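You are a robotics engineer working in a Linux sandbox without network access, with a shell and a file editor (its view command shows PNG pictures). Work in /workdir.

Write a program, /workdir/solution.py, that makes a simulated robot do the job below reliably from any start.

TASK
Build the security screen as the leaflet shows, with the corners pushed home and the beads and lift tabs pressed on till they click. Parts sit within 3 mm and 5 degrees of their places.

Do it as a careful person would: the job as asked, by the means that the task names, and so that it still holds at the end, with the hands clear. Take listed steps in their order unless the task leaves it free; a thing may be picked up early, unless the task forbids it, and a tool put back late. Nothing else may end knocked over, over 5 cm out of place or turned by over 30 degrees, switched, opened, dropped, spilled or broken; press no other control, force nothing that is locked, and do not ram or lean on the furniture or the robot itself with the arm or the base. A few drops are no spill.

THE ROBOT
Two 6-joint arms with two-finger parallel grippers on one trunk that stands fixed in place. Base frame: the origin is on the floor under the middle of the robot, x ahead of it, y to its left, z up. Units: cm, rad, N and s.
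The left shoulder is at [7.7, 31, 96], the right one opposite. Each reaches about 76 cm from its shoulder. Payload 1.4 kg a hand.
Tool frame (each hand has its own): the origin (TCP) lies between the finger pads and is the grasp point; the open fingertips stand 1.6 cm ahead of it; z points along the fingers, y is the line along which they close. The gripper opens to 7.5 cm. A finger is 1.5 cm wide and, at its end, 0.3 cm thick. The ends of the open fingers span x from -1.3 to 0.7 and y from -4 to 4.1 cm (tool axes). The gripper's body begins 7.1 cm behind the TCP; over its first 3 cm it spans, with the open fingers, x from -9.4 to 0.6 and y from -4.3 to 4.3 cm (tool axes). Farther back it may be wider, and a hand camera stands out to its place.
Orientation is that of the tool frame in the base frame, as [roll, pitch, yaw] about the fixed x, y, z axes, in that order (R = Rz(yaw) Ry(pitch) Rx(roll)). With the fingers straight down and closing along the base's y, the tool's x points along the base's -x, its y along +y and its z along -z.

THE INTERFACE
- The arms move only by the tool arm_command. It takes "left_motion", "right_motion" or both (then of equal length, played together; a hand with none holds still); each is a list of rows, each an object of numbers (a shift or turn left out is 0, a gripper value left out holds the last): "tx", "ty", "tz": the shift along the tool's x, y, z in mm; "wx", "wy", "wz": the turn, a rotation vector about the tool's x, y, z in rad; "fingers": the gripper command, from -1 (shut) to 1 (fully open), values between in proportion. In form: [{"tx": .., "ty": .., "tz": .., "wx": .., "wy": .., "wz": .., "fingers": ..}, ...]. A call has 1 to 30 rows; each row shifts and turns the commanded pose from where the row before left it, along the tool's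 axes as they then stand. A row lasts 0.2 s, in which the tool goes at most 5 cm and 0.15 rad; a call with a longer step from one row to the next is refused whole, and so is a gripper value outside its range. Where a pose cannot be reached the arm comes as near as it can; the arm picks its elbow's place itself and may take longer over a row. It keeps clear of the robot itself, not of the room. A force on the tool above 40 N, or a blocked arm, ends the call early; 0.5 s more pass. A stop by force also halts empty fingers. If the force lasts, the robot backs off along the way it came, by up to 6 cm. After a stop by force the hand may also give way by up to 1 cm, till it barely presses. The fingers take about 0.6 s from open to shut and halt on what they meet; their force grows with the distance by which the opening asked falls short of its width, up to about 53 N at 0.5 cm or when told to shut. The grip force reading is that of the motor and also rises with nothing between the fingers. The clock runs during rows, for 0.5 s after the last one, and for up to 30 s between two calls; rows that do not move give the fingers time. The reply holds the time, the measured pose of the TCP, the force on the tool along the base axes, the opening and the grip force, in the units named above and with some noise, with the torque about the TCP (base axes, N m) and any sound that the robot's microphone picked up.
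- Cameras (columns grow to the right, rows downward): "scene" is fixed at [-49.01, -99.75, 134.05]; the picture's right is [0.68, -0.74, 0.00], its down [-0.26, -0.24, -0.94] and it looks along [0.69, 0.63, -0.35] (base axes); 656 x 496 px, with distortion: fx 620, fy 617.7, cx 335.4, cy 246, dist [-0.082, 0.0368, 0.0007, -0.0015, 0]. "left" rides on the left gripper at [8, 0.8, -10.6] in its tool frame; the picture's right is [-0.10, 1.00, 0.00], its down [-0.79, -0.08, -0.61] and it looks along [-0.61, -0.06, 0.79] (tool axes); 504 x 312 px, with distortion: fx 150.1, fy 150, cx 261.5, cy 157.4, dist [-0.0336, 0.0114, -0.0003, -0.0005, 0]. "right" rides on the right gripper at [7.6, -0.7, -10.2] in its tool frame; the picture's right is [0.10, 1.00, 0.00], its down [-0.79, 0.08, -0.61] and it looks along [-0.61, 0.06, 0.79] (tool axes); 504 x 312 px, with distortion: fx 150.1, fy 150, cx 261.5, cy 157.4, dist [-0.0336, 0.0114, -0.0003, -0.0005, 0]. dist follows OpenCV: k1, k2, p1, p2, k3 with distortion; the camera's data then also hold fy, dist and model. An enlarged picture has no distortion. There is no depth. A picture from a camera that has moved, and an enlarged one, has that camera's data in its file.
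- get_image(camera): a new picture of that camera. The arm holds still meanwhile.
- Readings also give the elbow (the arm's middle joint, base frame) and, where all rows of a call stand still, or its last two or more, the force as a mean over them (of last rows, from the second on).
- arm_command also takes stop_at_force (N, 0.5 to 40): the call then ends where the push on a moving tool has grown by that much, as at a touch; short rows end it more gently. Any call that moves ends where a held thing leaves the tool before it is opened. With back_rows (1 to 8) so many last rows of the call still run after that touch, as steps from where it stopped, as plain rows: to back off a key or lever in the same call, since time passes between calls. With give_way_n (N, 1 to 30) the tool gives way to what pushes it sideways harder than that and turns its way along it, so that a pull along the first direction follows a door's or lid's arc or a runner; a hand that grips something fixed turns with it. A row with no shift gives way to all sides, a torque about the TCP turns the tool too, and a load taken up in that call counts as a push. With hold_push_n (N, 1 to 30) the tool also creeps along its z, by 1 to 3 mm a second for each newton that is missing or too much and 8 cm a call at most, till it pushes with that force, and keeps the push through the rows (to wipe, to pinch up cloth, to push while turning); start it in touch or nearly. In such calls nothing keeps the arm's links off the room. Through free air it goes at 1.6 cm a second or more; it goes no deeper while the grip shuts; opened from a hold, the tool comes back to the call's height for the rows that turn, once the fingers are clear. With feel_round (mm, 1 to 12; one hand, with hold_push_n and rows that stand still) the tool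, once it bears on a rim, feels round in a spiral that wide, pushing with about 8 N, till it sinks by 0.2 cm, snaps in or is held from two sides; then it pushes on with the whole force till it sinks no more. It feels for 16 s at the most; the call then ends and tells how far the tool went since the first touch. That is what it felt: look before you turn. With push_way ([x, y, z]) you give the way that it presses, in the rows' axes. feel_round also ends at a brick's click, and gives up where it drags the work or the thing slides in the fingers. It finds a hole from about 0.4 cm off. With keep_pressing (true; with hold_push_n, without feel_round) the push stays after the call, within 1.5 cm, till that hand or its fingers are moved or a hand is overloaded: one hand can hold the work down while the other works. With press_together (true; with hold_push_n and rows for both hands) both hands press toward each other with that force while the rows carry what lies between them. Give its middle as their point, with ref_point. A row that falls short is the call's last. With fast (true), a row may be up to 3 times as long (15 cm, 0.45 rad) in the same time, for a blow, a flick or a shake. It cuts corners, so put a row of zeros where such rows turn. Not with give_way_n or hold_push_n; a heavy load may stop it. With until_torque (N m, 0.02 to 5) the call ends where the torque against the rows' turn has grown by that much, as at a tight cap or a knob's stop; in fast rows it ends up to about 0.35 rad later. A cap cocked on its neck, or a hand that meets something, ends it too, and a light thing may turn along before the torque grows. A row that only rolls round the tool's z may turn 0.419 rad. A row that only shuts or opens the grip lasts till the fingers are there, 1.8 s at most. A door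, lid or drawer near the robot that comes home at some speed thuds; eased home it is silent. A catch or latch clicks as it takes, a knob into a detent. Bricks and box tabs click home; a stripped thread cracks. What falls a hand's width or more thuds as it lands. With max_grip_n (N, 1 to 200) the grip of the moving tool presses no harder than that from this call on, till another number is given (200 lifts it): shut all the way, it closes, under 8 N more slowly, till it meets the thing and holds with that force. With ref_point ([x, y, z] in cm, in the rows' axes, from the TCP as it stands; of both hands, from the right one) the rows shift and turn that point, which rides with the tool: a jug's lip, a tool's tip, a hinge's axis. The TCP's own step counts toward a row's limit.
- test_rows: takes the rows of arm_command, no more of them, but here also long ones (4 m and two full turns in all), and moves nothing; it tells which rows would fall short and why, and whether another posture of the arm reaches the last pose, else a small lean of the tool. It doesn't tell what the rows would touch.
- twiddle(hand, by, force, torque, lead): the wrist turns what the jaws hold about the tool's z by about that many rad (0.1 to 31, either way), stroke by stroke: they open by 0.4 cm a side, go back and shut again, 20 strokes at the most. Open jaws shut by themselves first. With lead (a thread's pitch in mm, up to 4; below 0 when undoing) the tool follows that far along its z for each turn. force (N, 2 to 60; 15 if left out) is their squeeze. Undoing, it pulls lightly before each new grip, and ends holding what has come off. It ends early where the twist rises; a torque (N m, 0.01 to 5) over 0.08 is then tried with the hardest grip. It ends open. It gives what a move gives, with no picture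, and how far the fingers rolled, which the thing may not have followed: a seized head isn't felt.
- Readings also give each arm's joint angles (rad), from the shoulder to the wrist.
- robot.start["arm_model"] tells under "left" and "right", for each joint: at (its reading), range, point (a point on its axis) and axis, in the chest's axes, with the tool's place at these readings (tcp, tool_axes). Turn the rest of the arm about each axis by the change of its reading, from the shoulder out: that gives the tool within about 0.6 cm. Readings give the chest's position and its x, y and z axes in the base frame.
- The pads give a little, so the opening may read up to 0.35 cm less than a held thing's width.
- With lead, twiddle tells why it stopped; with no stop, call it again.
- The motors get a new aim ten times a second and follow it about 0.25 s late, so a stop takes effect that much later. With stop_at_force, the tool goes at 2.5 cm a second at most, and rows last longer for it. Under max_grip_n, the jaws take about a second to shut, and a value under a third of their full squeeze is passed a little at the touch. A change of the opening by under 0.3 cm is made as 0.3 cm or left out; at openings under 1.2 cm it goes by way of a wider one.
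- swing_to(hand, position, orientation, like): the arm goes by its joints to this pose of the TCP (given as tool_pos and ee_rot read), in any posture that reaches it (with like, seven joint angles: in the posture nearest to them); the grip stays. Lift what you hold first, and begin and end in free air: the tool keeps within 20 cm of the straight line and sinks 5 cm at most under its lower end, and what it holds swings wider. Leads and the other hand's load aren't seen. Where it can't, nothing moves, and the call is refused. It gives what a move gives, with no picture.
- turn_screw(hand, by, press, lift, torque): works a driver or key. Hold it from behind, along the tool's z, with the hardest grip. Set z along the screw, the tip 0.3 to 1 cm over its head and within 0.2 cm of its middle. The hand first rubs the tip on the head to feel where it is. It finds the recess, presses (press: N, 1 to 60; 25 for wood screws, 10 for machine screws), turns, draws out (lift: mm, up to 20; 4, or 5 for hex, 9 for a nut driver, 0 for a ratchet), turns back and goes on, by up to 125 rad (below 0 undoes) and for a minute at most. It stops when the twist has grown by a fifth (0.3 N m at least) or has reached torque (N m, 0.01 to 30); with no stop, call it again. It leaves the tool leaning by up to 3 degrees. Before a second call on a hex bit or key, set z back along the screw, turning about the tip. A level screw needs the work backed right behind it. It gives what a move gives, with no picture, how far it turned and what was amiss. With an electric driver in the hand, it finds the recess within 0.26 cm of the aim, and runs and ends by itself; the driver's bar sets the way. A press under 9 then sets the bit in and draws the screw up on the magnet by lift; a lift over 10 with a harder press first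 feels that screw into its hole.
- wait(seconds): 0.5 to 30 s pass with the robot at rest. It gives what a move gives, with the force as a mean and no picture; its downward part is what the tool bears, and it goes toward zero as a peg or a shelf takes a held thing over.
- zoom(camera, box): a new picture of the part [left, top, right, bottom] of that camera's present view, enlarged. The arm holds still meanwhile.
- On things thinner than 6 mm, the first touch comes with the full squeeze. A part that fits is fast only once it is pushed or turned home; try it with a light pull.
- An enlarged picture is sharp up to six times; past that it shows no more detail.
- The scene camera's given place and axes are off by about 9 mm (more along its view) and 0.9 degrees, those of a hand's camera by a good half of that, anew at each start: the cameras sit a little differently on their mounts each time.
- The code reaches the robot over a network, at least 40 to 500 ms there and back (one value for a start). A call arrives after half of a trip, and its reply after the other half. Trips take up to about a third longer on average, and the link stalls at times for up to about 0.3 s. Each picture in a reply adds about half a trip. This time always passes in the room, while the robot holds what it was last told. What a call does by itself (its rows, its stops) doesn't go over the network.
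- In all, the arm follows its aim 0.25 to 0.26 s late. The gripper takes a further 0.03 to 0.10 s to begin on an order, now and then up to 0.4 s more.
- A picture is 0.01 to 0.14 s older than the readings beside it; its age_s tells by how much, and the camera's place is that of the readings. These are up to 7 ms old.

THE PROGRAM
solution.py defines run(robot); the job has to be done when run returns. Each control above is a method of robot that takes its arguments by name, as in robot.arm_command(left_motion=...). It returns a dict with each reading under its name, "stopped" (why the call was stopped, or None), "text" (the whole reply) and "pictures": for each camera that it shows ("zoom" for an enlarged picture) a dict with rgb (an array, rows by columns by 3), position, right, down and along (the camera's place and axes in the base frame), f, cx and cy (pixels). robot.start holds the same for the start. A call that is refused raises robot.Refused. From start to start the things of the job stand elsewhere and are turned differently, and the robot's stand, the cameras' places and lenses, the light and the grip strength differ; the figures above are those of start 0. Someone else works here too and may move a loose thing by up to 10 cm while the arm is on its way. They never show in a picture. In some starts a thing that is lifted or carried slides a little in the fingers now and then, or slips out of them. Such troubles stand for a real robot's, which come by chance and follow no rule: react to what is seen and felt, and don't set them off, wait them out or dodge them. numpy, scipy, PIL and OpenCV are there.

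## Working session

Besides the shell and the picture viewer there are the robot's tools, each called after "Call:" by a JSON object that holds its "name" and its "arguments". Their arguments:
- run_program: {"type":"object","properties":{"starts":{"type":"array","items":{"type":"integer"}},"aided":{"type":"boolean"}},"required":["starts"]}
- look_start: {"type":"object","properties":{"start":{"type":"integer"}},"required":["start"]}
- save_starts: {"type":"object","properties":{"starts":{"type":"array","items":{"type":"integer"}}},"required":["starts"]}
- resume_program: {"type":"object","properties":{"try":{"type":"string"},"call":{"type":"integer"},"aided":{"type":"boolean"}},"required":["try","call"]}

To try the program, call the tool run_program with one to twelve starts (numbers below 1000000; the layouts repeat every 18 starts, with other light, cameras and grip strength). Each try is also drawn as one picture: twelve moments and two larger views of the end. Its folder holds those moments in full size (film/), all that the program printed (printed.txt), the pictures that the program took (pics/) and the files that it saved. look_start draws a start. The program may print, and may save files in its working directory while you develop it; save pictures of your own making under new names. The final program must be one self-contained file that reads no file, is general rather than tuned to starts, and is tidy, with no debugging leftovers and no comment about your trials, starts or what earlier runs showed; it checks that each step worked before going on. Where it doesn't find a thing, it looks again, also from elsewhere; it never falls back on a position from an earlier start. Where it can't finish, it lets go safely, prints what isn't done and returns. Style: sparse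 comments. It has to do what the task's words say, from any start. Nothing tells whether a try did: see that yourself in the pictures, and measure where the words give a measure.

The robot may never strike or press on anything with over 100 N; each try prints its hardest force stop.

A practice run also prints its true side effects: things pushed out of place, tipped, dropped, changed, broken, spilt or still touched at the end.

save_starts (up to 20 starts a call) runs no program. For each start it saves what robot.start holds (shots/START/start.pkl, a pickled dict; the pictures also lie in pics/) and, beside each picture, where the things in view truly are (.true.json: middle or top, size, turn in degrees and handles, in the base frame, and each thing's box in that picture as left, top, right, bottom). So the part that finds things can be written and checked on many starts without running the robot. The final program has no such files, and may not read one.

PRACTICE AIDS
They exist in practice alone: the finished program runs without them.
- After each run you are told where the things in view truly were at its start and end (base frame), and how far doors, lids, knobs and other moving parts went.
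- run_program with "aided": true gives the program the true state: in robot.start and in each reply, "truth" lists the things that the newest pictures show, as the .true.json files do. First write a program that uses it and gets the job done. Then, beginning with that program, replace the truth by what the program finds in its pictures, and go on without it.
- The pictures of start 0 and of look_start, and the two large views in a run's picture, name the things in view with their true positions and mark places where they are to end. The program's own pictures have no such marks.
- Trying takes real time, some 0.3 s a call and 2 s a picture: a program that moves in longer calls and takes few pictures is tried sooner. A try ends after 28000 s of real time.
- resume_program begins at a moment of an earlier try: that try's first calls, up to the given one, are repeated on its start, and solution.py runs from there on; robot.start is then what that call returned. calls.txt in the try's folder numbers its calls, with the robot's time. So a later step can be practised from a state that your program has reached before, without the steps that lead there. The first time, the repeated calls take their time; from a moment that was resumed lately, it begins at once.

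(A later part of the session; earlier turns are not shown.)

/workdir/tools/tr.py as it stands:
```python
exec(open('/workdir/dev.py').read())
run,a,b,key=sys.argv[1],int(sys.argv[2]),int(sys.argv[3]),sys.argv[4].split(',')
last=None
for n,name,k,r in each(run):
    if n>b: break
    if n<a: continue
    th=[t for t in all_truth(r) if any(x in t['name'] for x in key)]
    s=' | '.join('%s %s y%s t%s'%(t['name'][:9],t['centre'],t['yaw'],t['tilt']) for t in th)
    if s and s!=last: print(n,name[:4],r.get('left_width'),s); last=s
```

Call:
{"name": "run_program", "arguments": {"starts": [85,86,87,88,89,90,91,92,93,94,95,97], "aided": true}}

```text
start 85: the program ran to its end; ended at 1538 s after 1705 calls; force stops 0; side effects: none; picture: runs/031_start85/film.png
truly, at the start (base frame, cm): studded bottom rail middle [39.1, -3.2, 74.9], turned -142.0 degrees; plain top rail middle [38.3, 32.7, 74.7], turned -86.0 degrees; security mesh panel middle [40.9, -34.9, 82.9], turned 10.0 degrees; short screen rail middle [57.2, 14.4, 74.7], turned -165.0 degrees; short screen rail middle [61.6, 30.8, 74.7], turned 91.0 degrees; screen corner stake middle [27.6, 21.3, 74.7], turned 112.0 degrees; screen corner stake middle [49.2, 29.4, 74.7], turned 67.0 degrees; screen corner stake middle [46.9, 51.9, 74.7], turned -153.0 degrees; screen corner stake middle [37.0, 58.2, 74.7], turned 111.0 degrees; short clamping bead middle [60.0, -1.1, 74.6], turned 97.0 degrees; short clamping bead middle [25.8, -6.8, 74.6], turned -94.0 degrees; long clamping bead middle [52.4, -19.7, 74.6], turned 16.0 degrees; long clamping bead middle [54.7, -27.5, 74.6], turned 8.0 degrees; lift tab middle [38.1, -15.5, 74.8], turned 130.0 degrees; lift tab middle [54.1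, 0.3, 74.8], turned -162.0 degrees; slotted mesh stand middle [40.9, -35.1, 75.6], turned -80.0 degrees
truly, at the end (base frame, cm): studded bottom rail middle [30.5, 36.1, 74.9], turned -88.0 degrees; plain top rail middle [48.3, 36.7, 74.7], turned 91.0 degrees; security mesh panel middle [39.5, 36.4, 74.4], turned 92.0 degrees; short screen rail middle [39.7, 24.1, 74.7], turned 2.0 degrees; short screen rail middle [39.1, 48.8, 74.7], turned -178.0 degrees; screen corner stake middle [47.5, 25.4, 74.7], turned 91.0 degrees; screen corner stake middle [31.9, 24.9, 74.7], turned 2.0 degrees; screen corner stake middle [31.3, 47.5, 74.7], turned -89.0 degrees; screen corner stake middle [46.9, 48.0, 74.7], turned -178.0 degrees; short clamping bead middle [39.1, 47.9, 75.1], turned -178.0 degrees; short clamping bead middle [39.7, 25.1, 75.1], turned 2.0 degrees; long clamping bead middle [31.5, 36.2, 75.1], turned -88.0 degrees; long clamping bead middle [47.3, 36.7, 75.1], turned 91.0 degrees; lift tab middle [30.1, 30.1, 76.4], turned -88.0 degrees; lift tab middle [29.7, 42.1, 76.4], turned 91.0 degrees; slotted mesh stand middle [40.8, -34.8, 75.6], turned -80.0 degrees
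Taking stock, since the short rail could not be gripped where it lay.
The screen is built.

start 86: the program ran to its end; ended at 1352 s after 1457 calls; force stops 0; side effects: none; picture: runs/031_start86/film.png
truly, at the start (base frame, cm): studded bottom rail middle [44.4, 0.7, 74.9], turned -88.0 degrees; plain top rail middle [62.5, 22.0, 74.7], turned 0.0 degrees; security mesh panel middle [55.2, -37.9, 82.9], turned 8.0 degrees; short screen rail middle [48.0, 35.6, 74.7], turned 2.0 degrees; short screen rail middle [73.0, 36.3, 74.7], turned 42.0 degrees; screen corner stake middle [61.4, 7.4, 74.7], turned 138.0 degrees; screen corner stake middle [43.2, 20.0, 74.7], turned 135.0 degrees; screen corner stake middle [43.1, 42.2, 74.7], turned 93.0 degrees; screen corner stake middle [35.3, 33.1, 74.7], turned -25.0 degrees; short clamping bead middle [40.0, -17.3, 74.6], turned 162.0 degrees; short clamping bead middle [61.0, -15.8, 74.6], turned 19.0 degrees; long clamping bead middle [52.7, -31.3, 74.6], turned -4.0 degrees; long clamping bead middle [63.5, -6.9, 74.6], turned -179.0 degrees; lift tab middle [53.6, 7.3, 74.8], turned -82.0 degrees; lift tab middle [32.8, -32.1, 74.8], turned -131.0 degrees; slotted mesh stand middle [55.2, -38.1, 75.6], turned -82.0 degrees
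truly, at the end (base frame, cm): studded bottom rail middle [31.9, 30.9, 74.9], turned -89.0 degrees; plain top rail middle [49.9, 31.3, 74.7], turned 92.0 degrees; security mesh panel middle [40.9, 31.2, 74.4], turned 91.0 degrees; short screen rail middle [40.7, 43.5, 74.7], turned -179.0 degrees; short screen rail middle [41.2, 18.7, 74.7], turned 2.0 degrees; screen corner stake middle [49.1, 20.0, 74.7], turned 91.0 degrees; screen corner stake middle [33.3, 19.6, 74.7], turned 2.0 degrees; screen corner stake middle [32.8, 42.2, 74.7], turned -89.0 degrees; screen corner stake middle [48.5, 42.7, 74.7], turned -179.0 degrees; short clamping bead middle [41.2, 19.7, 75.1], turned -178.0 degrees; short clamping bead middle [40.7, 42.5, 75.1], turned 2.0 degrees; long clamping bead middle [32.9, 30.9, 75.1], turned -89.0 degrees; long clamping bead middle [48.9, 31.3, 75.1], turned 92.0 degrees; lift tab middle [31.2, 36.9, 76.4], turned -89.0 degrees; lift tab middle [31.5, 24.9, 76.4], turned 92.0 degrees
The screen is built.

start 87: the program ran to its end; ended at 1909 s after 1564 calls; force stops 0; side effects: none; picture: runs/031_start87/film.png
truly, at the start (base frame, cm): studded bottom rail middle [57.3, 15.5, 74.9], turned -168.0 degrees; plain top rail middle [60.5, -12.2, 74.7], turned 117.0 degrees; security mesh panel middle [56.1, -45.5, 82.9], turned 9.0 degrees; short screen rail middle [34.6, 16.9, 74.7], turned -12.0 degrees; short screen rail middle [66.3, 28.6, 74.7], turned -37.0 degrees; screen corner stake middle [41.4, 37.3, 74.7], turned -59.0 degrees; screen corner stake middle [29.4, 0.6, 74.7], turned 174.0 degrees; screen corner stake middle [29.6, 25.5, 74.7], turned -121.0 degrees; screen corner stake middle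 [55.4, 47.0, 74.7], turned -32.0 degrees; short clamping bead middle [44.9, -2.6, 74.6], turned -100.0 degrees; short clamping bead middle [48.5, -27.5, 74.6], turned -8.0 degrees; long clamping bead middle [50.3, -31.9, 74.6], turned 1.0 degrees; long clamping bead middle [48.6, -37.3, 74.6], turned -8.0 degrees; lift tab middle [31.9, -18.5, 74.8], turned -110.0 degrees; lift tab middle [36.6, -46.9, 74.8], turned -72.0 degrees
truly, at the end (base frame, cm): studded bottom rail middle [30.3, 26.3, 74.9], turned -91.0 degrees; plain top rail middle [48.1, 26.1, 74.7], turned 89.0 degrees; security mesh panel middle [39.2, 26.1, 74.4], turned 89.0 degrees; short screen rail middle [39.1, 13.7, 74.7], turned 0.0 degrees; short screen rail middle [39.3, 38.5, 74.7], turned 179.0 degrees; screen corner stake middle [31.5, 37.5, 74.7], turned -91.0 degrees; screen corner stake middle [31.3, 14.9, 74.7], turned -1.0 degrees; screen corner stake middle [46.9, 14.8, 74.7], turned 89.0 degrees; screen corner stake middle [47.1, 37.4, 74.7], turned 180.0 degrees; short clamping bead middle [39.3, 37.6, 75.1], turned -1.0 degrees; short clamping bead middle [39.1, 14.7, 75.1], turned 179.0 degrees; long clamping bead middle [31.3, 26.3, 75.1], turned 89.0 degrees; long clamping bead middle [47.1, 26.1, 75.1], turned 89.0 degrees; lift tab middle [29.8, 32.3, 76.4], turned -91.0 degrees; lift tab middle [29.7, 20.3, 76.4], turned 90.0 degrees
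Taking stock, since the corner is not where it was.
The screen is built.

start 88: the program ran to its end; ended at 1644 s after 1532 calls; force stops 0; side effects: none; picture: runs/031_start88/film.png
truly, at the start (base frame, cm): studded bottom rail middle [62.8, -4.2, 74.9], turned -82.0 degrees; plain top rail middle [50.9, 21.2, 74.7], turned -4.0 degrees; security mesh panel middle [54.0, -39.0, 82.9], turned -11.0 degrees; short screen rail middle [64.1, 31.1, 74.7], turned -2.0 degrees; short screen rail middle [70.1, 41.9, 74.7], turned -47.0 degrees; screen corner stake middle [50.7, 3.3, 74.7], turned 9.0 degrees; screen corner stake middle [33.3, 26.0, 74.7], turned -96.0 degrees; screen corner stake middle [54.5, 40.0, 74.7], turned -175.0 degrees; screen corner stake middle [45.5, 33.4, 74.7], turned 84.0 degrees; short clamping bead middle [40.5, -10.5, 74.6], turned -129.0 degrees; short clamping bead middle [59.9, -47.1, 74.6], turned 1.0 degrees; long clamping bead middle [54.5, -27.5, 74.6], turned -1.0 degrees; long clamping bead middle [52.8, -31.9, 74.6], turned -2.0 degrees; lift tab middle [47.9, -22.7, 74.8], turned 38.0 degrees; lift tab middle [32.9, -29.6, 74.8], turned 86.0 degrees; slotted mesh stand middle [54.0, -39.2, 75.6], turned -101.0 degrees
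truly, at the end (base frame, cm): studded bottom rail middle [32.2, 31.1, 74.9], turned -89.0 degrees; plain top rail middle [50.1, 31.3, 74.7], turned 91.0 degrees; security mesh panel middle [41.1, 31.3, 74.4], turned 91.0 degrees; short screen rail middle [41.0, 43.6, 74.7], turned -179.0 degrees; short screen rail middle [41.3, 18.8, 74.7], turned 1.0 degrees; screen corner stake middle [49.2, 19.9, 74.7], turned 90.0 degrees; screen corner stake middle [48.8, 42.6, 74.7], turned -179.0 degrees; screen corner stake middle [33.5, 19.8, 74.7], turned 1.0 degrees; screen corner stake middle [33.2, 42.4, 74.7], turned -89.0 degrees; short clamping bead middle [41.0, 42.6, 75.1], turned -179.0 degrees; short clamping bead middle [41.3, 19.8, 75.1], turned 1.0 degrees; long clamping bead middle [33.2, 31.1, 75.1], turned 91.0 degrees; long clamping bead middle [49.1, 31.3, 75.1], turned -89.0 degrees; lift tab middle [31.6, 37.1, 76.4], turned -89.0 degrees; lift tab middle [31.7, 25.1, 76.4], turned 91.0 degrees
Taking stock, since the studded rail could not be gripped where it lay.
Taking stock, since the short rail could not be gripped where it lay.
The screen is built.

start 89: the program ran to its end; ended at 516 s after 500 calls; force stops 0; side effects: none; picture: runs/031_start89/film.png
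truly, at the start (base frame, cm): studded bottom rail middle [27.3, -7.1, 74.9], turned 92.0 degrees; plain top rail middle [35.2, 45.2, 74.7], turned 123.0 degrees; security mesh panel middle [44.1, -47.4, 82.9], turned -6.0 degrees; short screen rail middle [64.0, 35.9, 74.7], turned -10.0 degrees; short screen rail middle [50.4, 12.0, 74.7], turned 107.0 degrees; screen corner stake middle [23.0, 15.4, 74.7], turned 122.0 degrees; screen corner stake middle [29.3, 26.3, 74.7], turned 19.0 degrees; screen corner stake middle [41.3, 10.8, 74.7], turned 128.0 degrees; screen corner stake middle [50.5, 26.0, 74.7], turned -153.0 degrees; short clamping bead middle [48.6, -12.5, 74.6], turned -70.0 degrees; short clamping bead middle [37.3, -27.3, 74.6], turned -31.0 degrees; long clamping bead middle [42.9, -39.4, 74.6], turned 8.0 degrees; long clamping bead middle [24.4, -34.9, 74.6], turned 86.0 degrees; lift tab middle [35.5, -2.4, 74.8], turned 10.0 degrees; lift tab middle [35.0, -19.0, 74.8], turned 77.0 degrees
truly, at the end (base frame, cm): studded bottom rail middle [38.1, 29.4, 74.9], turned -84.0 degrees; plain top rail middle [21.9, 39.4, 74.7], turned 90.0 degrees; security mesh panel middle [44.1, -47.4, 82.9], turned -6.0 degrees; short screen rail middle [48.3, 17.9, 74.7], turned 6.0 degrees; short screen rail middle [45.7, 42.8, 74.7], turned -174.0 degrees; screen corner stake middle [40.2, 18.2, 74.7], turned 5.0 degrees; screen corner stake middle [42.4, 51.9, 74.7], turned 50.0 degrees; screen corner stake middle [38.0, 40.8, 74.7], turned -84.0 degrees; short clamping bead middle [48.6, -12.5, 74.6], turned -70.0 degrees; short clamping bead middle [37.3, -27.3, 74.6], turned -31.0 degrees; long clamping bead middle [42.9, -39.4, 74.6], turned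 8.0 degrees; long clamping bead middle [24.4, -34.9, 74.6], turned 86.0 degrees; lift tab middle [35.5, -2.4, 74.8], turned 10.0 degrees; lift tab middle [35.0, -19.0, 74.8], turned 77.0 degrees; slotted mesh stand middle [44.1, -47.6, 75.6], turned -96.0 degrees
Taking stock, since the studded rail is not where it was.
Taking stock, since no grip brings the top rail to its place.
Taking stock, since no grip brings the top rail to its place.
Taking stock, since no grip brings the top rail to its place.
Taking stock, since no grip brings the top rail to its place.
Taking stock, since no grip brings the top rail to its place.
Taking stock, since no grip brings the top rail to its place.
Taking stock, since no grip brings the top rail to its place.
Taking stock, since no grip brings the top rail to its place.
Not done: top rail, top left corner, top right corner, mesh, left bead, right bead, bottom bead, top bead, left tab, right tab

start 90: the program ran to its end; ended at 2946 s after 2628 calls; force stops 0; side effects: none; picture: runs/031_start90/film.png
truly, at the start (base frame, cm): studded bottom rail middle [43.1, -3.0, 74.9], turned -90.0 degrees; plain top rail middle [53.7, 8.9, 74.7], turned 91.0 degrees; security mesh panel middle [59.6, -38.8, 82.9], turned -17.0 degrees; short screen rail middle [69.7, 14.1, 74.7], turned -81.0 degrees; short screen rail middle [55.4, 44.1, 74.7], turned -68.0 degrees; screen corner stake middle [44.3, 14.5, 74.7], turned 142.0 degrees; screen corner stake middle [31.9, 27.1, 74.7], turned 50.0 degrees; screen corner stake middle [43.5, 41.0, 74.7], turned 157.0 degrees; screen corner stake middle [42.1, 24.3, 74.7], turned -104.0 degrees; short clamping bead middle [62.4, -2.4, 74.6], turned 60.0 degrees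; short clamping bead middle [46.5, -20.5, 74.6], turned -13.0 degrees; long clamping bead middle [38.7, -36.0, 74.6], turned -86.0 degrees; long clamping bead middle [56.6, -50.5, 74.6], turned 21.0 degrees; lift tab middle [50.0, -14.1, 74.8], turned 25.0 degrees; lift tab middle [56.1, -29.1, 74.8], turned 51.0 degrees; slotted mesh stand middle [59.6, -39.0, 75.6], turned -107.0 degrees
truly, at the end (base frame, cm): studded bottom rail middle [34.7, 27.5, 74.9], turned -93.0 degrees; plain top rail middle [55.1, 26.4, 74.7], turned 88.0 degrees; security mesh panel middle [46.4, 26.9, 74.4], turned 88.0 degrees; short screen rail middle [43.0, 14.3, 74.7], turned -3.0 degrees; short screen rail middle [44.2, 39.5, 74.7], turned 178.0 degrees; screen corner stake middle [35.3, 15.9, 74.7], turned -3.0 degrees; screen corner stake middle [53.5, 15.1, 74.7], turned 87.0 degrees; screen corner stake middle [36.4, 38.8, 74.7], turned -93.0 degrees; screen corner stake middle [54.5, 37.8, 74.7], turned 178.0 degrees; short clamping bead middle [44.2, 38.5, 75.1], turned -2.0 degrees; short clamping bead middle [43.1, 15.3, 75.1], turned -3.0 degrees; long clamping bead middle [31.6, -9.2, 74.6], turned -95.0 degrees; long clamping bead middle [56.6, -50.5, 74.6], turned 21.0 degrees; lift tab middle [50.0, -14.1, 74.8], turned 25.0 degrees; lift tab middle [56.1, -29.1, 74.8], turned 51.0 degrees
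Taking stock, since the short rail could not be gripped where it lay.
Taking stock, since the short rail could not be gripped where it lay.
Taking stock, since the left arm was stopped.
Taking stock, since the left arm was stopped.
Taking stock, since a joint has come open.
~~^^
  File "solution.py", line 1817, in skew
    a, b, c, d = (self.parts[seat].T[:3, 3] for seat in CORNERS)
    ^^^^^^^^^^
  File "solution.py", line 1817, in <genexpr>
    a, b, c, d = (self.parts[seat].T[:3, 3] for seat in CORNERS)
                  ~~~~~~~~~~^^^^^^
KeyError: 'top left corner'

start 91: the program ran to its end; ended at 2233 s after 2300 calls; force stops 0; side effects: none; picture: runs/031_start91/film.png
truly, at the start (base frame, cm): studded bottom rail middle [46.0, 5.9, 74.9], turned -83.0 degrees; plain top rail middle [62.2, 21.9, 74.7], turned 55.0 degrees; security mesh panel middle [49.6, -32.4, 82.9], turned 1.0 degrees; short screen rail middle [61.1, 37.7, 74.7], turned 12.0 degrees; short screen rail middle [52.9, 49.5, 74.7], turned 33.0 degrees; screen corner stake middle [46.8, 28.0, 74.7], turned -35.0 degrees; screen corner stake middle [33.0, 23.2, 74.7], turned 20.0 degrees; screen corner stake middle [46.0, 37.5, 74.7], turned -87.0 degrees; screen corner stake middle [37.8, 40.1, 74.7], turned -89.0 degrees; short clamping bead middle [52.9, -9.7, 74.6], turned 85.0 degrees; short clamping bead middle [66.5, -8.1, 74.6], turned 116.0 degrees; long clamping bead middle [63.9, -22.9, 74.6], turned -177.0 degrees; long clamping bead middle [44.7, -46.8, 74.6], turned 11.0 degrees; lift tab middle [33.7, 2.1, 74.8], turned -152.0 degrees; lift tab middle [43.2, -21.2, 74.8], turned -179.0 degrees; slotted mesh stand middle [49.6, -32.7, 75.6],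 turned -89.0 degrees
truly, at the end (base frame, cm): studded bottom rail middle [31.1, 34.7, 74.9], turned -86.0 degrees; plain top rail middle [48.9, 35.9, 74.7], turned 93.0 degrees; security mesh panel middle [40.2, 35.3, 74.4], turned 93.0 degrees; short screen rail middle [40.8, 22.9, 74.7], turned 4.0 degrees; short screen rail middle [39.3, 47.7, 74.7], turned -176.0 degrees; screen corner stake middle [32.9, 23.5, 74.7], turned 4.0 degrees; screen corner stake middle [48.5, 24.6, 74.7], turned 93.0 degrees; screen corner stake middle [31.5, 46.1, 74.7], turned -87.0 degrees; screen corner stake middle [47.1, 47.1, 74.7], turned -176.0 degrees; short clamping bead middle [39.4, 46.7, 75.1], turned 4.0 degrees; short clamping bead middle [40.7, 23.9, 75.1], turned -176.0 degrees; long clamping bead middle [32.1, 34.8, 75.1], turned -86.0 degrees; long clamping bead middle [47.9, 35.8, 75.1], turned -87.0 degrees; lift tab middle [30.1, 40.7, 76.4], turned -87.0 degrees; lift tab middle [30.9, 28.7, 76.4], turned 95.0 degrees
Taking stock, since the top does not go on.
Taking stock, since the short bead could not be gripped where it lay.
The screen is built.

start 92: the program ran to its end; ended at 1520 s after 1588 calls; force stops 0; side effects: none; picture: runs/031_start92/film.png
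truly, at the start (base frame, cm): studded bottom rail middle [40.6, 3.9, 74.9], turned -93.0 degrees; plain top rail middle [46.5, 14.6, 74.7], turned -87.0 degrees; security mesh panel middle [42.9, -38.7, 82.9], turned -1.0 degrees; short screen rail middle [63.3, 25.3, 74.7], turned 153.0 degrees; short screen rail middle [56.8, 8.2, 74.7], turned -75.0 degrees; screen corner stake middle [27.6, 2.0, 74.7], turned 25.0 degrees; screen corner stake middle [38.2, 28.9, 74.7], turned -174.0 degrees; screen corner stake middle [67.8, 35.7, 74.7], turned 166.0 degrees; screen corner stake middle [53.7, 44.3, 74.7], turned -127.0 degrees; short clamping bead middle [54.8, -2.6, 74.6], turned 176.0 degrees; short clamping bead middle [51.4, -21.0, 74.6], turned 9.0 degrees; long clamping bead middle [56.9, -32.4, 74.6], turned -2.0 degrees; long clamping bead middle [39.1, -12.2, 74.6], turned 170.0 degrees; lift tab middle [30.1, -18.6, 74.8], turned 44.0 degrees; lift tab middle [53.0, -13.5, 74.8], turned -47.0 degrees; slotted mesh stand middle [42.9, -39.0, 75.6], turned -91.0 degrees
truly, at the end (base frame, cm): studded bottom rail middle [30.3, 30.0, 74.9], turned -91.0 degrees; plain top rail middle [48.2, 29.6, 74.7], turned 89.0 degrees; security mesh panel middle [39.2, 29.9, 74.4], turned 89.0 degrees; short screen rail middle [39.6, 42.2, 74.7], turned 179.0 degrees; short screen rail middle [39.0, 17.4, 74.7], turned -1.0 degrees; screen corner stake middle [31.2, 18.7, 74.7], turned -1.0 degrees; screen corner stake middle [47.3, 41.0, 74.7], turned 179.0 degrees; screen corner stake middle [46.8, 18.4, 74.7], turned 89.0 degrees; screen corner stake middle [31.7, 41.3, 74.7], turned -92.0 degrees; short clamping bead middle [39.5, 41.2, 75.0], turned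 179.0 degrees; short clamping bead middle [39.0, 18.4, 75.1], turned -2.0 degrees; long clamping bead middle [31.3, 30.0, 75.1], turned 89.0 degrees; long clamping bead middle [47.2, 29.6, 75.1], turned -91.0 degrees; lift tab middle [29.6, 24.0, 76.4], turned 89.0 degrees; lift tab middle [29.8, 36.0, 76.4], turned -91.0 degrees; slotted mesh stand middle [42.8, -38.8, 75.6], turned -92.0 degrees
Taking stock, since the fingers met something at the mesh.
The screen is built.

start 93: the program ran to its end; ended at 1606 s after 1746 calls; force stops 0; side effects: none; picture: runs/031_start93/film.png
truly, at the start (base frame, cm): studded bottom rail middle [52.6, 13.8, 74.9], turned -152.0 degrees; plain top rail middle [28.6, 5.3, 74.7], turned -81.0 degrees; security mesh panel middle [52.2, -36.4, 82.9], turned 3.0 degrees; short screen rail middle [39.2, 32.3, 74.7], turned -129.0 degrees; short screen rail middle [44.2, 57.1, 74.7], turned -3.0 degrees; screen corner stake middle [44.7, 45.6, 74.7], turned -115.0 degrees; screen corner stake middle [59.3, 25.8, 74.7], turned -123.0 degrees; screen corner stake middle [35.8, 48.7, 74.7], turned -28.0 degrees; screen corner stake middle [68.8, 32.0, 74.7], turned 56.0 degrees; short clamping bead middle [57.0, -1.7, 74.6], turned 143.0 degrees; short clamping bead middle [54.8, -15.9, 74.6], turned -177.0 degrees; long clamping bead middle [47.5, -12.0, 74.6], turned 176.0 degrees; long clamping bead middle [42.3, -23.9, 74.6], turned 17.0 degrees; lift tab middle [24.9, -16.3, 74.8], turned -128.0 degrees; lift tab middle [40.7, -5.1, 74.8], turned -14.0 degrees
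truly, at the end (base frame, cm): studded bottom rail middle [31.1, 35.9, 74.9], turned -89.0 degrees; plain top rail middle [49.0, 36.2, 74.7], turned 91.0 degrees; security mesh panel middle [40.0, 36.0, 74.4], turned 91.0 degrees; short screen rail middle [40.3, 23.7, 74.7], turned 1.0 degrees; short screen rail middle [39.8, 48.5, 74.7], turned -179.0 degrees; screen corner stake middle [32.0, 47.3, 74.7], turned -88.0 degrees; screen corner stake middle [32.4, 24.6, 74.7], turned 1.0 degrees; screen corner stake middle [47.7, 47.5, 74.7], turned -179.0 degrees; screen corner stake middle [48.0, 24.9, 74.7], turned 91.0 degrees; short clamping bead middle [39.8, 47.5, 75.1], turned -179.0 degrees; short clamping bead middle [40.3, 24.7, 75.1], turned -179.0 degrees; long clamping bead middle [32.1, 35.9, 75.1], turned -89.0 degrees; long clamping bead middle [48.0, 36.2, 75.1], turned 91.0 degrees; lift tab middle [30.6, 29.9, 76.4], turned 92.0 degrees; lift tab middle [30.4, 41.9, 76.4], turned -89.0 degrees
Taking stock, since the right arm was stopped.
The screen is built.

start 94: the program ran to its end; ended at 2475 s after 1969 calls; force stops 0; side effects: none; picture: runs/031_start94/film.png
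truly, at the start (base frame, cm): studded bottom rail middle [57.4, 5.3, 74.9], turned -80.0 degrees; plain top rail middle [42.3, 12.0, 74.7], turned 95.0 degrees; security mesh panel middle [45.6, -35.8, 82.9], turned -9.0 degrees; short screen rail middle [32.7, 13.4, 74.7], turned -120.0 degrees; short screen rail middle [65.2, 26.5, 74.7], turned -15.0 degrees; screen corner stake middle [28.3, 29.3, 74.7], turned -77.0 degrees; screen corner stake middle [63.7, 38.2, 74.7], turned -67.0 degrees; screen corner stake middle [40.3, 40.8, 74.7], turned -11.0 degrees; screen corner stake middle [48.5, 53.7, 74.7], turned 74.0 degrees; short clamping bead middle [57.0, -17.7, 74.6], turned -4.0 degrees; short clamping bead middle [33.7, -13.2, 74.6], turned 27.0 degrees; long clamping bead middle [42.9, -27.2, 74.6], turned -5.0 degrees; long clamping bead middle [26.6, -36.9, 74.6], turned 89.0 degrees; lift tab middle [30.5, -35.6, 74.8], turned 92.0 degrees; lift tab middle [45.1, -5.9, 74.8], turned -119.0 degrees; slotted mesh stand middle [45.6, -36.0, 75.6], turned -99.0 degrees
truly, at the end (base frame, cm): studded bottom rail middle [30.0, 31.1, 74.9], turned -92.0 degrees; plain top rail middle [47.9, 30.4, 74.7], turned 88.0 degrees; security mesh panel middle [39.1, 30.6, 74.4], turned 88.0 degrees; short screen rail middle [39.4, 43.1, 74.7], turned 178.0 degrees; short screen rail middle [38.6, 18.3, 74.7], turned -2.0 degrees; screen corner stake middle [30.8, 19.7, 74.7], turned -2.0 degrees; screen corner stake middle [46.4, 19.1, 74.7], turned 88.0 degrees; screen corner stake middle [31.5, 42.3, 74.7], turned -93.0 degrees; screen corner stake middle [47.2, 41.7, 74.7], turned 179.0 degrees; short clamping bead middle [38.6, 19.3, 75.1], turned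 -2.0 degrees; short clamping bead middle [39.4, 42.1, 75.1], turned 178.0 degrees; long clamping bead middle [31.0, 31.0, 75.1], turned 88.0 degrees; long clamping bead middle [46.9, 30.4, 75.1], turned 88.0 degrees; lift tab middle [29.2, 25.1, 76.4], turned 89.0 degrees; lift tab middle [29.6, 37.1, 76.4], turned -92.0 degrees; slotted mesh stand middle [45.6, -36.0, 75.6], turned -100.0 degrees
The screen is built.

start 95: the program ran to its end; ended at 953 s after 967 calls; force stops 0; side effects: none; picture: runs/031_start95/film.png
truly, at the start (base frame, cm): studded bottom rail middle [49.3, 20.8, 74.9], turned -149.0 degrees; plain top rail middle [43.3, 35.1, 74.7], turned 1.0 degrees; security mesh panel middle [39.3, -30.1, 82.9], turned 13.0 degrees; short screen rail middle [55.9, 46.4, 74.7], turned 32.0 degrees; short screen rail middle [29.2, 23.3, 74.7], turned 93.0 degrees; screen corner stake middle [27.0, 42.1, 74.7], turned 157.0 degrees; screen corner stake middle [50.3, 62.3, 74.7], turned -31.0 degrees; screen corner stake middle [32.4, 58.7, 74.7], turned -128.0 degrees; screen corner stake middle [37.6, 46.7, 74.7], turned -137.0 degrees; short clamping bead middle [47.6, 3.3, 74.6], turned 132.0 degrees; short clamping bead middle [26.0, -6.4, 74.6], turned -92.0 degrees; long clamping bead middle [63.3, -15.8, 74.6], turned 3.0 degrees; long clamping bead middle [39.9, -13.0, 74.6], turned 19.0 degrees; lift tab middle [32.8, -4.8, 74.8], turned -115.0 degrees; lift tab middle [28.2, 7.4, 74.8], turned 110.0 degrees; slotted mesh stand middle [39.4, -30.3, 75.6], turned -77.0 degrees
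truly, at the end (base frame, cm): studded bottom rail middle [30.1, 41.4, 74.9], turned -91.0 degrees; plain top rail middle [47.9, 41.2, 74.7], turned 89.0 degrees; security mesh panel middle [39.3, -30.1, 82.9], turned 13.0 degrees; short screen rail middle [39.2, 53.8, 74.7], turned 179.0 degrees; short screen rail middle [38.8, 28.8, 74.7], turned 0.0 degrees; screen corner stake middle [46.6, 29.9, 74.7], turned 90.0 degrees; screen corner stake middle [31.0, 30.0, 74.7], turned -1.0 degrees; screen corner stake middle [31.4, 52.7, 74.7], turned -90.0 degrees; screen corner stake middle [47.0, 52.6, 74.7], turned 179.0 degrees; short clamping bead middle [47.6, 3.3, 74.6], turned 132.0 degrees; short clamping bead middle [26.0, -6.4, 74.6], turned -92.0 degrees; long clamping bead middle [63.3, -15.8, 74.6], turned 3.0 degrees; long clamping bead middle [39.9, -13.0, 74.6], turned 19.0 degrees; lift tab middle [32.8, -4.8, 74.8], turned -115.0 degrees; lift tab middle [28.2, 7.4, 74.8], turned 110.0 degrees; slotted mesh stand middle [39.4, -30.3, 75.6], turned -77.0 degrees
Taking stock, since the corner is not where it was.
Taking stock, since no grip brings the mesh into the frame.
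Taking stock, since no grip brings the mesh into the frame.
Taking stock, since no grip brings the mesh into the frame.
Taking stock, since no grip brings the mesh into the frame.
Taking stock, since no grip brings the mesh into the frame.
Taking stock, since no grip brings the mesh into the frame.
Taking stock, since no grip brings the mesh into the frame.
Taking stock, since no grip brings the mesh into the frame.
Not done: mesh, left bead, right bead, bottom bead, top bead, left tab, right tab

start 97: the program ran to its end; ended at 1726 s after 1884 calls; force stops 0; side effects: none; picture: runs/031_start97/film.png
truly, at the start (base frame, cm): studded bottom rail middle [66.3, 10.6, 74.9], turned 80.0 degrees; plain top rail middle [49.6, 34.8, 74.7], turned -123.0 degrees; security mesh panel middle [53.0, -39.9, 82.9], turned -3.0 degrees; short screen rail middle [34.3, 19.9, 74.7], turned 94.0 degrees; short screen rail middle [67.9, 32.9, 74.7], turned -97.0 degrees; screen corner stake middle [33.8, 3.4, 74.7], turned -115.0 degrees; screen corner stake middle [50.5, 50.7, 74.7], turned 138.0 degrees; screen corner stake middle [52.1, 11.4, 74.7], turned -162.0 degrees; screen corner stake middle [34.5, 38.5, 74.7], turned 132.0 degrees; short clamping bead middle [52.3, 1.1, 74.6], turned -148.0 degrees; short clamping bead middle [33.5, -22.7, 74.6], turned 84.0 degrees; long clamping bead middle [56.1, -10.5, 74.6], turned 160.0 degrees; long clamping bead middle [54.0, -33.1, 74.6], turned 4.0 degrees; lift tab middle [64.2, -27.6, 74.8], turned 137.0 degrees; lift tab middle [52.8, -49.4, 74.8], turned -153.0 degrees; slotted mesh stand middle [53.0, -40.1, 75.6], turned -93.0 degrees
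truly, at the end (base frame, cm): studded bottom rail middle [31.5, 30.2, 74.9], turned -96.0 degrees; plain top rail middle [49.3, 28.5, 74.7], turned 84.0 degrees; security mesh panel middle [40.4, 29.5, 74.4], turned 85.0 degrees; short screen rail middle [41.6, 41.7, 74.7], turned 174.0 degrees; short screen rail middle [39.2, 17.0, 74.7], turned -5.0 degrees; screen corner stake middle [47.1, 17.4, 74.7], turned 85.0 degrees; screen corner stake middle [33.7, 41.4, 74.7], turned -96.0 degrees; screen corner stake middle [31.5, 18.8, 74.7], turned -5.0 degrees; screen corner stake middle [49.3, 39.9, 74.7], turned 174.0 degrees; short clamping bead middle [41.5, 40.7, 75.1], turned -6.0 degrees; short clamping bead middle [39.3, 18.0, 75.1], turned 175.0 degrees; long clamping bead middle [32.5, 30.1, 75.1], turned -96.0 degrees; long clamping bead middle [48.3, 28.6, 75.1], turned 84.0 degrees; lift tab middle [31.5, 36.2, 76.4], turned -96.0 degrees; lift tab middle [30.4, 24.3, 76.4], turned 85.0 degrees
Taking stock, since the studded rail could not be gripped where it lay.
Taking stock, since the studded rail could not be gripped where it lay.
Taking stock, since the left arm was stopped.
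Taking stock, since the short rail could not be gripped where it lay.
Taking stock, since the short rail could not be gripped where it lay.
The screen is built.
```

```bash
cd /workdir && cp -r src old/src_031 && for s in 89 90 95 91 93 97; do echo $s; tools/steps 031_start$s | cut -c1-700; done; python3 tools/beads.py 031_start{85,86,87,88,90,91,92,93,94,97} | cut -c1-200
```

```text
89
0@92 1@149 <F@192 1 the studded rail is not where it was> 1@213 2@271 3@332 4@392 <F@466 5 no grip brings the top rail to its place> <F@471 5 no grip brings the top rail to its place> <F@475 5 no grip brings the top rail to its place> <F@479 5 no grip brings the top rail to its place> <F@483 5 no grip brings the top rail to its place> <F@487 5 no grip brings the top rail to its place> <F@491 5 no grip brings the top rail to its place> <F@496 5 no grip brings the top rail to its place> [500 516] END cpu 38 
90
0@92 1@145 2@207 3@265 4@342 <F@378 4 the short rail could not be gripped where it lay> 4@390 <F@399 4 the short rail could not be gripped where it lay> 4@409 5@478 7@527 9@590 10@652 11@760 12@771 13@849 11@884 15@1030 16@1116 17@1176 <F@1229 17 the left arm was stopped> 11@1243 11@1249 17@1255 <F@2203 17 the left arm was stopped> 11@2233 11@2239 17@2245 <F@2621 17 a joint has come open>     try: _run(Rec(robot)); log('END cpu %.0f' % time.process_time()) 
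95
0@96 1@223 2@285 3@360 4@456 5@571 7@599 9@695 <F@699 9 the corner is not where it was> 9@709 10@766 11@861 <F@868 12 no grip brings the mesh into the frame> 11@878 <F@885 12 no grip brings the mesh into the frame> 11@892 <F@899 12 no grip brings the mesh into the frame> 11@905 <F@913 12 no grip brings the mesh into the frame> 11@920 <F@926 12 no grip brings the mesh into the frame> 11@933 <F@940 12 no grip brings the mesh into the frame> 11@947 <F@953 12 no grip brings the mesh into the frame> 11@959 <F@965 12 no grip brings the mesh into the frame> [967 953] END cpu 63 
91
0@174 1@251 2@310 3@373 4@467 5@547 7@576 9@686 10@755 <F@858 10 the top does not go on> 6@865 7@891 9@917 10@945 11@1052 12@1059 13@1144 11@1181 15@1321 16@1403 <F@1419 16 the short bead could not be gripped where it lay> 11@1430 11@1496 16@1502 17@1586 18@1669 19@1843 20@1947 11@2017 [2300 2233] END cpu 156 
93
0@94 1@169 2@231 3@293 4@387 5@471 7@500 9@571 10@657 <F@686 10 the right arm was stopped> 6@696 10@727 11@816 12@871 13@957 11@995 15@1002 16@1166 17@1252 18@1312 19@1401 20@1567 11@1659 [1746 1606] END cpu 95 
97
0@95 <F@156 0 the studded rail could not be gripped where it lay> 0@165 <F@173 0 the studded rail could not be gripped where it lay> 0@190 1@214 2@272 3@333 <F@373 3 the left arm was stopped> 3@384 4@448 <F@457 4 the short rail could not be gripped where it lay> 4@472 <F@480 4 the short rail could not be gripped where it lay> 2@498 4@521 5@594 7@618 9@689 10@769 11@940 12@1022 13@1105 11@1143 15@1304 16@1362 17@1420 18@1479 19@1567 20@1665 11@1739 [1884 1726] END cpu 129 
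85 lef 1122 (0.1 0.3 z0.7 t2) (-0.2 0.2 z0.8 t2) (-0.2 0.0 z0.7 t3) (-0.1 0.0 z0.2) dz -0.02 F 0.2 n 5 [0.19]
85 rig 1178 (-0.2 0.3 z0.9 t3) (0.0 0.2 z0.8 t3) (0.1 0.1 z0.9 t3) (0.0 0.1 z0.2) dz -0.02 F -0.0 n 5 [0.15]
85 bot 1264 (0.2 0.3 z1.0 t3) (0.1 0.0 z0.8 t3) (0.1 0.0 z0.8 t3) (0.0 0.0 z0.2) dz -0.02 F 0.4 n 5 [0.16]
85 top 1343 (-0.2 0.2 z1.0 t3) (-0.1 0.0 z0.9 t3) (-0.0 0.0 z0.9 t3) (-0.0 0.0 z0.2) dz -0.00 F -0.1 n 3 [0.02]
86 lef 1060 (0.1 0.3 z1.0 t3) (-0.1 0.2 z0.8 t3) (-0.2 0.0 z0.8 t3) (0.0 0.1 z0.2) dz -0.01 F -0.8 n 4 [0.11]
86 rig 1117 (-0.2 0.3 z0.9 t3) (0.0 0.2 z0.7 t3) (0.2 0.1 z0.8 t3) (0.0 0.1 z0.2) dz 0.05 F -1.9 n 6 [0.13]
86 bot 1205 (-0.2 0.2 z0.8 t2) (-0.1 0.2 z0.8 t2) (0.0 -0.0 z0.8 t2) (-0.1 0.1 z0.2) dz 0.04 F 0.9 n 4 [0.13]
86 top 1294 (0.3 0.3 z1.0 t3) (0.3 -0.0 z0.8 t3) (0.3 -0.0 z0.8 t3) (0.0 -0.0 z0.2) dz -0.02 F -0.5 n 4 [0.06]
87 lef 1009 (0.2 0.4 z0.7 t3) (-0.2 0.1 z0.8 t2) (-0.1 -0.0 z0.7 t2) (-0.0 -0.0 z0.2) dz 0.01 F -0.5 n 5 [0.15]
87 rig 1092 (-0.2 0.4 z0.9 t3) (0.0 0.3 z0.8 t3) (0.2 0.1 z0.7 t3) (0.0 0.0 z0.2) dz -0.06 F -0.3 n 4 [0.1]
87 bot 1176 (-0.1 0.2 z0.8 t2) (0.1 0.1 z0.8 t2) (0.1 0.0 z0.8 t2) (-0.0 -0.0 z0.2) dz 0.04 F -0.0 n 5 [0.13]
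87 top 1263 (0.3 0.2 z0.9 t2) (0.1 0.0 z0.7 t2) (0.1 0.0 z0.7 t2) (-0.0 0.0 z0.2) dz -0.03 F -1.3 n 4 [0.09]
88 lef 1100 (0.2 0.2 z1.0 t3) (-0.1 0.1 z0.8 t3) (-0.2 0.0 z0.9 t3) (0.0 -0.0 z0.2) dz 0.07 F -0.5 n 3 [0.02]
88 rig 1182 (-0.3 0.3 z1.0 t3) (0.1 0.2 z0.8 t3) (0.2 0.2 z0.8 t3) (0.0 -0.1 z0.2) dz 0.02 F -0.8 n 4 [0.02]
88 bot 1270 (0.5 0.2 z1.0 t3) (0.2 -0.0 z0.9 t2) (0.2 -0.1 z1.0 t3) (0.0 -0.1 z0.2) dz 0.04 F -0.3 n 4 [0.01]
88 top 1360 (-0.2 0.2 z1.0 t2) (-0.1 0.0 z1.0 t2) (-0.1 0.0 z1.0 t2) (0.0 -0.0 z0.2) dz 0.02 F -0.2 n 5 [-0.03]
90 lef 1097 (0.2 0.4 z0.7 t3) (-0.1 0.1 z0.7 t3) (-0.2 -0.0 z0.7 t3) (-0.0 -0.0 z0.2) dz -0.03 F -1.4 n 4 [0.04]
90 rig 1160 (-0.3 0.4 z0.8 t3) (0.2 0.2 z0.8 t3) (0.2 0.2 z0.8 t3) (0.1 0.2 z0.2) dz 0.03 F -0.4 n 4 [0.06]
90 bot 1294 (-0.1 0.2 z0.8 t89) (-0.1 0.1 z0.7 t90) (0.1 0.0 z0.7 t90) (-0.0 0.1 z-0.0 t90) dz 0.03 F -1.8 n 7 [-0.06]
90 bot 1567 (-0.1 0.2 z0.8 t90) (-0.0 -0.0 z0.7 t90) (-0.0 -0.0 z0.7 t90) (-0.0 -0.0 z-0.0 t90) dz -0.00 F -0.6 n 7 [-0.14]
90 bot 1836 (-0.2 0.5 z0.9 t90) (-0.1 -0.0 z0.5 t90) (-0.0 -0.0 z0.7 t90) (-0.0 0.1 z-0.0 t90) dz -0.00 F 0.3 n 7 [-0.06]
90 bot 2292 (-0.1 0.4 z0.9 t90) (-0.0 -0.0 z0.7 t90) (0.1 0.1 z0.7 t90) (-0.0 0.1 z-0.0 t90) dz 0.02 F 0.6 n 7 [-0.13]
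91 lef 1388 (0.1 0.4 z0.9 t3) (-0.1 0.1 z0.9 t3) (-0.2 0.1 z0.8 t3) (0.0 -0.0 z0.2) dz -0.07 F 1.1 n 3 [0.12]
91 rig 1566 (-0.2 0.3 z0.9 t3) (0.1 0.2 z0.7 t3) (0.1 -0.0 z0.8 t3) (0.0 0.1 z0.2) dz -0.03 F 0.7 n 6 [0.16]
91 bot 1651 (0.3 0.3 z0.9 t2) (0.1 0.2 z0.9 t3) (0.0 0.1 z0.8 t3) (0.0 0.1 z0.2) dz -0.03 F 0.8 n 5 [0.14]
91 top 1735 (-0.3 0.4 z1.0 t3) (-0.2 0.0 z1.0 t3) (-0.2 0.0 z1.0 t3) (-0.2 0.0 z0.7 t3) dz 0.03 F -0.7 n 7 [0.57]
91 top 1824 (-0.1 0.2 z1.0 t3) (0.2 -0.0 z1.0 t3) (0.2 -0.1 z1.0 t3) (-0.1 -0.1 z0.2) dz 0.03 F -0.3 n 6 [0.1]
92 lef 1027 (0.2 0.3 z0.8 t3) (-0.2 0.1 z0.9 t3) (-0.2 -0.0 z0.7 t3) (-0.2 -0.0 z0.2) dz 0.04 F 0.2 n 5 [0.15]
92 rig 1115 (-0.2 0.3 z0.7 t3) (0.1 0.1 z0.8 t3) (0.1 0.0 z0.8 t3) (0.1 0.1 z0.2) dz 0.03 F 0.5 n 6 [0.16]
92 bot 1211 (0.2 0.2 z0.9 t2) (0.1 0.3 z0.8 t2) (0.1 -0.1 z0.8 t3) (0.0 0.0 z0.2) dz 0.01 F 0.1 n 5 [0.12]
92 top 1269 (-0.4 0.3 z0.9 t2) (-0.4 -0.0 z0.9 t2) (-0.2 -0.0 z0.9 t2) (0.0 0.0 z0.2) dz -0.02 F -0.3 n 5 [0.08]
93 lef 1039 (0.1 0.3 z0.9 t3) (-0.3 0.1 z0.7 t3) (-0.3 0.1 z0.7 t3) (-0.2 0.2 z0.2) dz -0.03 F -1.3 n 7 [0.13]
93 rig 1232 (-0.1 0.1 z0.9 t3) (0.0 0.1 z0.7 t3) (0.2 -0.1 z0.7 t3) (0.0 -0.0 z0.2) dz -0.02 F 0.6 n 5 [0.13]
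93 bot 1296 (0.3 0.2 z0.9 t3) (0.3 0.1 z0.9 t3) (0.1 -0.1 z0.8 t3) (0.0 -0.0 z0.2) dz 0.00 F 0.8 n 5 [0.14]
93 top 1381 (-0.3 0.3 z0.9 t2) (-0.2 0.0 z0.7 t2) (-0.1 0.0 z0.8 t3) (-0.0 0.0 z0.2) dz 0.02 F -1.4 n 4 [0.07]
94 lef 1127 (0.2 0.3 z1.0 t3) (-0.0 0.1 z0.8 t3) (-0.3 -0.0 z0.8 t3) (-0.2 0.1 z0.2) dz -0.06 F -0.4 n 4 [0.16]
94 rig 1212 (-0.2 0.4 z0.9 t3) (-0.0 0.2 z0.8 t3) (0.1 0.0 z0.8 t3) (-0.0 -0.0 z0.2) dz -0.06 F 0.3 n 4 [0.18]
94 bot 1300 (0.3 0.4 z1.0 t2) (0.2 0.0 z1.0 t2) (0.1 -0.1 z1.0 t2) (0.1 0.4 z-0.0) dz 0.02 F 1.3 n 7 [0.03]
94 top 1506 (-0.4 0.4 z1.2 t2) (-0.1 -0.2 z1.2 t2) (-0.1 -0.1 z1.2 t2) (-0.1 0.4 z-0.0) dz 0.02 F -1.4 n 7 [-0.07]
97 lef 1347 (0.2 0.4 z0.8 t3) (-0.1 0.2 z0.8 t3) (-0.2 0.1 z0.8 t3) (-0.1 -0.0 z0.2) dz 0.04 F -1.2 n 3 [0.13]
97 rig 1402 (-0.2 0.2 z1.0 t2) (0.2 0.0 z1.0 t2) (0.2 0.0 z1.0 t2) (-0.1 -0.0 z0.2) dz 0.03 F -1.1 n 4 [0.18]
97 bot 1462 (0.1 0.3 z0.9 t2) (-0.0 0.1 z0.9 t3) (-0.2 -0.0 z0.8 t2) (-0.0 0.0 z0.2) dz -0.00 F -0.7 n 4 [0.15]
97 top 1548 (-0.2 0.3 z0.9 t2) (-0.2 -0.0 z0.9 t2) (-0.1 -0.0 z0.9 t2) (-0.0 0.0 z0.2) dz 0.05 F -0.6 n 6 [0.1]
```

```bash
cd /workdir && tools/lg 031_start89 0 500 'STEP\|FAILED\|pick\|put\|relay\|forget\|slide_on' 150 | head -70
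```

```text
(no output)
```

```bash
cd /workdir && tools/lg 031_start89 90 470 'STEP|FAILED|pick|put|relay|forget' 120 | head -50; python3 tools/tr.py 031_start89 140 215 studded | cut -c1-100
```

```text
[92 120] === STEP 0 lay_rail ('bottom rail',) cpu 15
[92 120] relay <corner [29.2 26.4]> [[left,[..66]]] ..
[92 120] pick left <corner [29.2 26.4]> grip(w5.4 c0.0 at [1.7 0. 1.8] tilt 0)
[106 138] put left T([42.5 49.6 74. ] yaw 50)
[121 153] pick left <studded rail [27.3 -7. ]> grip(w2.0 c1.5 at [0. 0. 2.2] tilt 0)
[136 171] put left T([30.5 26. 74. ] yaw -90)
[149 188] === STEP 1 fit_corner ('bottom left corner',) cpu 17
[149 188] relay <top rail [35.1 45.2]> [[left,[..280]]] ..
[149 188] pick left <top rail [35.1 45.2]> grip(w2.0 c0.0 at [0.1 0. 2.1] tilt -7)
[160 201] put left T([22.8 39.5 74. ] yaw 91)
[173 212] pick left <corner [50.4 26. ]> grip(w5.4 c-1.0 at [0.1 1.7 1.9] tilt 7)
[192 234] forget <studded rail [32.3 26.8]>
[192 234] FAILED 1 the studded rail is not where it was
[213 263] === STEP 0 lay_rail ('bottom rail',) cpu 21
[213 263] === STEP 1 fit_corner ('bottom left corner',) cpu 21
[213 263] pick left <corner [41.2 10.8]> grip(w5.4 c-1.0 at [0. 1.7 1.8] tilt 0)
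[236 291] pick left <corner [37.7 44.3]> grip(w5.4 c-1.0 at [-0. 1.7 1.8] tilt -0) 0
[271 318] === STEP 2 fit_corner ('bottom right corner',) cpu 23
[271 318] pick left <corner [23. 15.4]> grip(w5.4 c-0.8 at [1.7 -0.3 1.9] tilt -15)
[297 347] pick left <corner [40.4 15.5]> grip(w5.4 c-1.0 at [1.7 0. 1.8] tilt 0) 0
[332 374] === STEP 3 fit_side ('left rail',) cpu 26
[332 374] pick left <short rail [50.3 12.1]> grip(w2.0 c-1.0 at [2.1 0. 2.1] tilt 7)
[354 396] pick left <short rail [48.9 43.2]> grip(w2.0 c-1.0 at [2.1 -0. 2.1] tilt 7) 0
[392 424] === STEP 4 fit_side ('right rail',) cpu 30
[392 424] pick left <short rail [63.9 35.8]> grip(w2.0 c-0.7 at [-2.4 0. 2.1] tilt 21)
[418 450] pick left <short rail [51.1 18.5]> grip(w2.0 c-1.0 at [-2.1 -0. 2.1] tilt 7) 0
[466 485] === STEP 5 lay_rail ('top rail',) cpu 33
[466 485] FAILED 5 no grip brings the top rail to its place
140 zoom None studded b [31.1, 26.1, 78.5] y-90.0 t2
142 arm_ 1.96 studded b [31.1, 26.0, 76.7] y-89.0 t1
143 arm_ 1.94 studded b [31.2, 25.9, 75.1] y-90.0 t1
144 arm_ 1.94 studded b [31.2, 26.0, 75.0] y-90.0 t1
145 arm_ 3.34 studded b [31.2, 26.0, 74.9] y-90.0 t0
174 arm_ 6.84 studded b [38.0, 29.8, 74.9] y-85.0 t0
```

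```bash
cd /workdir && tools/lg 031_start90 1176 1300 'STEP|FAILED|pick|put|relay|forget|identify|set_aside|agree' 150 | head -30; sed -n 1228,1231p runs/031_start90/calls.txt | cut -c1-300;  python3 tools/tr.py 031_start90 1222 1245 'long cl' | cut -c1-150
```

```text
[1176 1279] === STEP 17 fit_bead ('bottom bead',) cpu 72
[1183 1282] agree studded rail 0.75 17
[1183 1282] agree short rail 0.90 22
[1183 1282] agree short rail 0.90 12
[1183 1282] agree top rail 0.79 27
[1183 1282] agree corner 0.90 5
[1183 1282] agree corner 0.88 15
[1183 1282] agree corner 0.89 14
[1183 1282] agree corner 0.88 12
[1183 1282] relay <brown bead [38.8 -36. ]> [[left,[..35]],[left,[..35]]] ..
[1183 1282] pick right <brown bead [38.8 -36. ]> grip(w1.1 c0.0 at [0. 0. 1.8] tilt 0)
[1188 1291] agree brown bead 0.85 24
[1198 1303] put right T([35.4 -24.5 74. ] yaw 117)
[1202 1306] agree brown bead 0.83 22
[1213 1317] agree brown bead 0.85 25
[1213 1317] pick left <brown bead [35.3 -24.6]> grip(w1.1 c1.3 at [3.3 0. 2.4] tilt 28)
[1219 1328] agree brown bead 0.80 25
[1229 1340] FAILED 17 the left arm was stopped
[1229 1340] forget <brown bead [35.2 -24.5]>
[1236 1355] identify ['brown bead', 'fence'] [34.34 -24.56] -> [<brown bead [33.8 -24.6]>]
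[1243 1362] agree studded rail 0.83 35
[1243 1362] agree short rail 0.90 20
[1243 1362] agree short rail 0.89 19
[1243 1362] agree top rail 0.82 21
[1243 1362] agree corner 0.74 14
[1243 1362] agree corner 0.71 17
[1243 1362] agree corner 0.88 10
[1243 1362] agree corner 0.90 9
[1243 1362] === STEP 0 lay_rail ('bottom rail',) cpu 76
[1243 1362] === STEP 1 fit_corner ('bottom left corner',) cpu 76
1228 1337.9 s zoom
1229 1340.2 s arm_command
1230 1347.1 s arm_command
1231 1348.4 s arm_command
1222 arm_ 2.53 long clam [35.2, -24.5, 74.6] y-64.0 t0 | long clam [56.6, -50.5, 74.6] y21.0 t0
1229 arm_ 0.0 long clam [33.8, -24.7, 74.6] y-62.0 t91 | long clam [56.6, -50.5, 74.6] y21.0 t0
1230 arm_ 0.0 long clam [33.8, -24.6, 74.6] y-62.0 t90 | long clam [56.6, -50.5, 74.6] y21.0 t0
```

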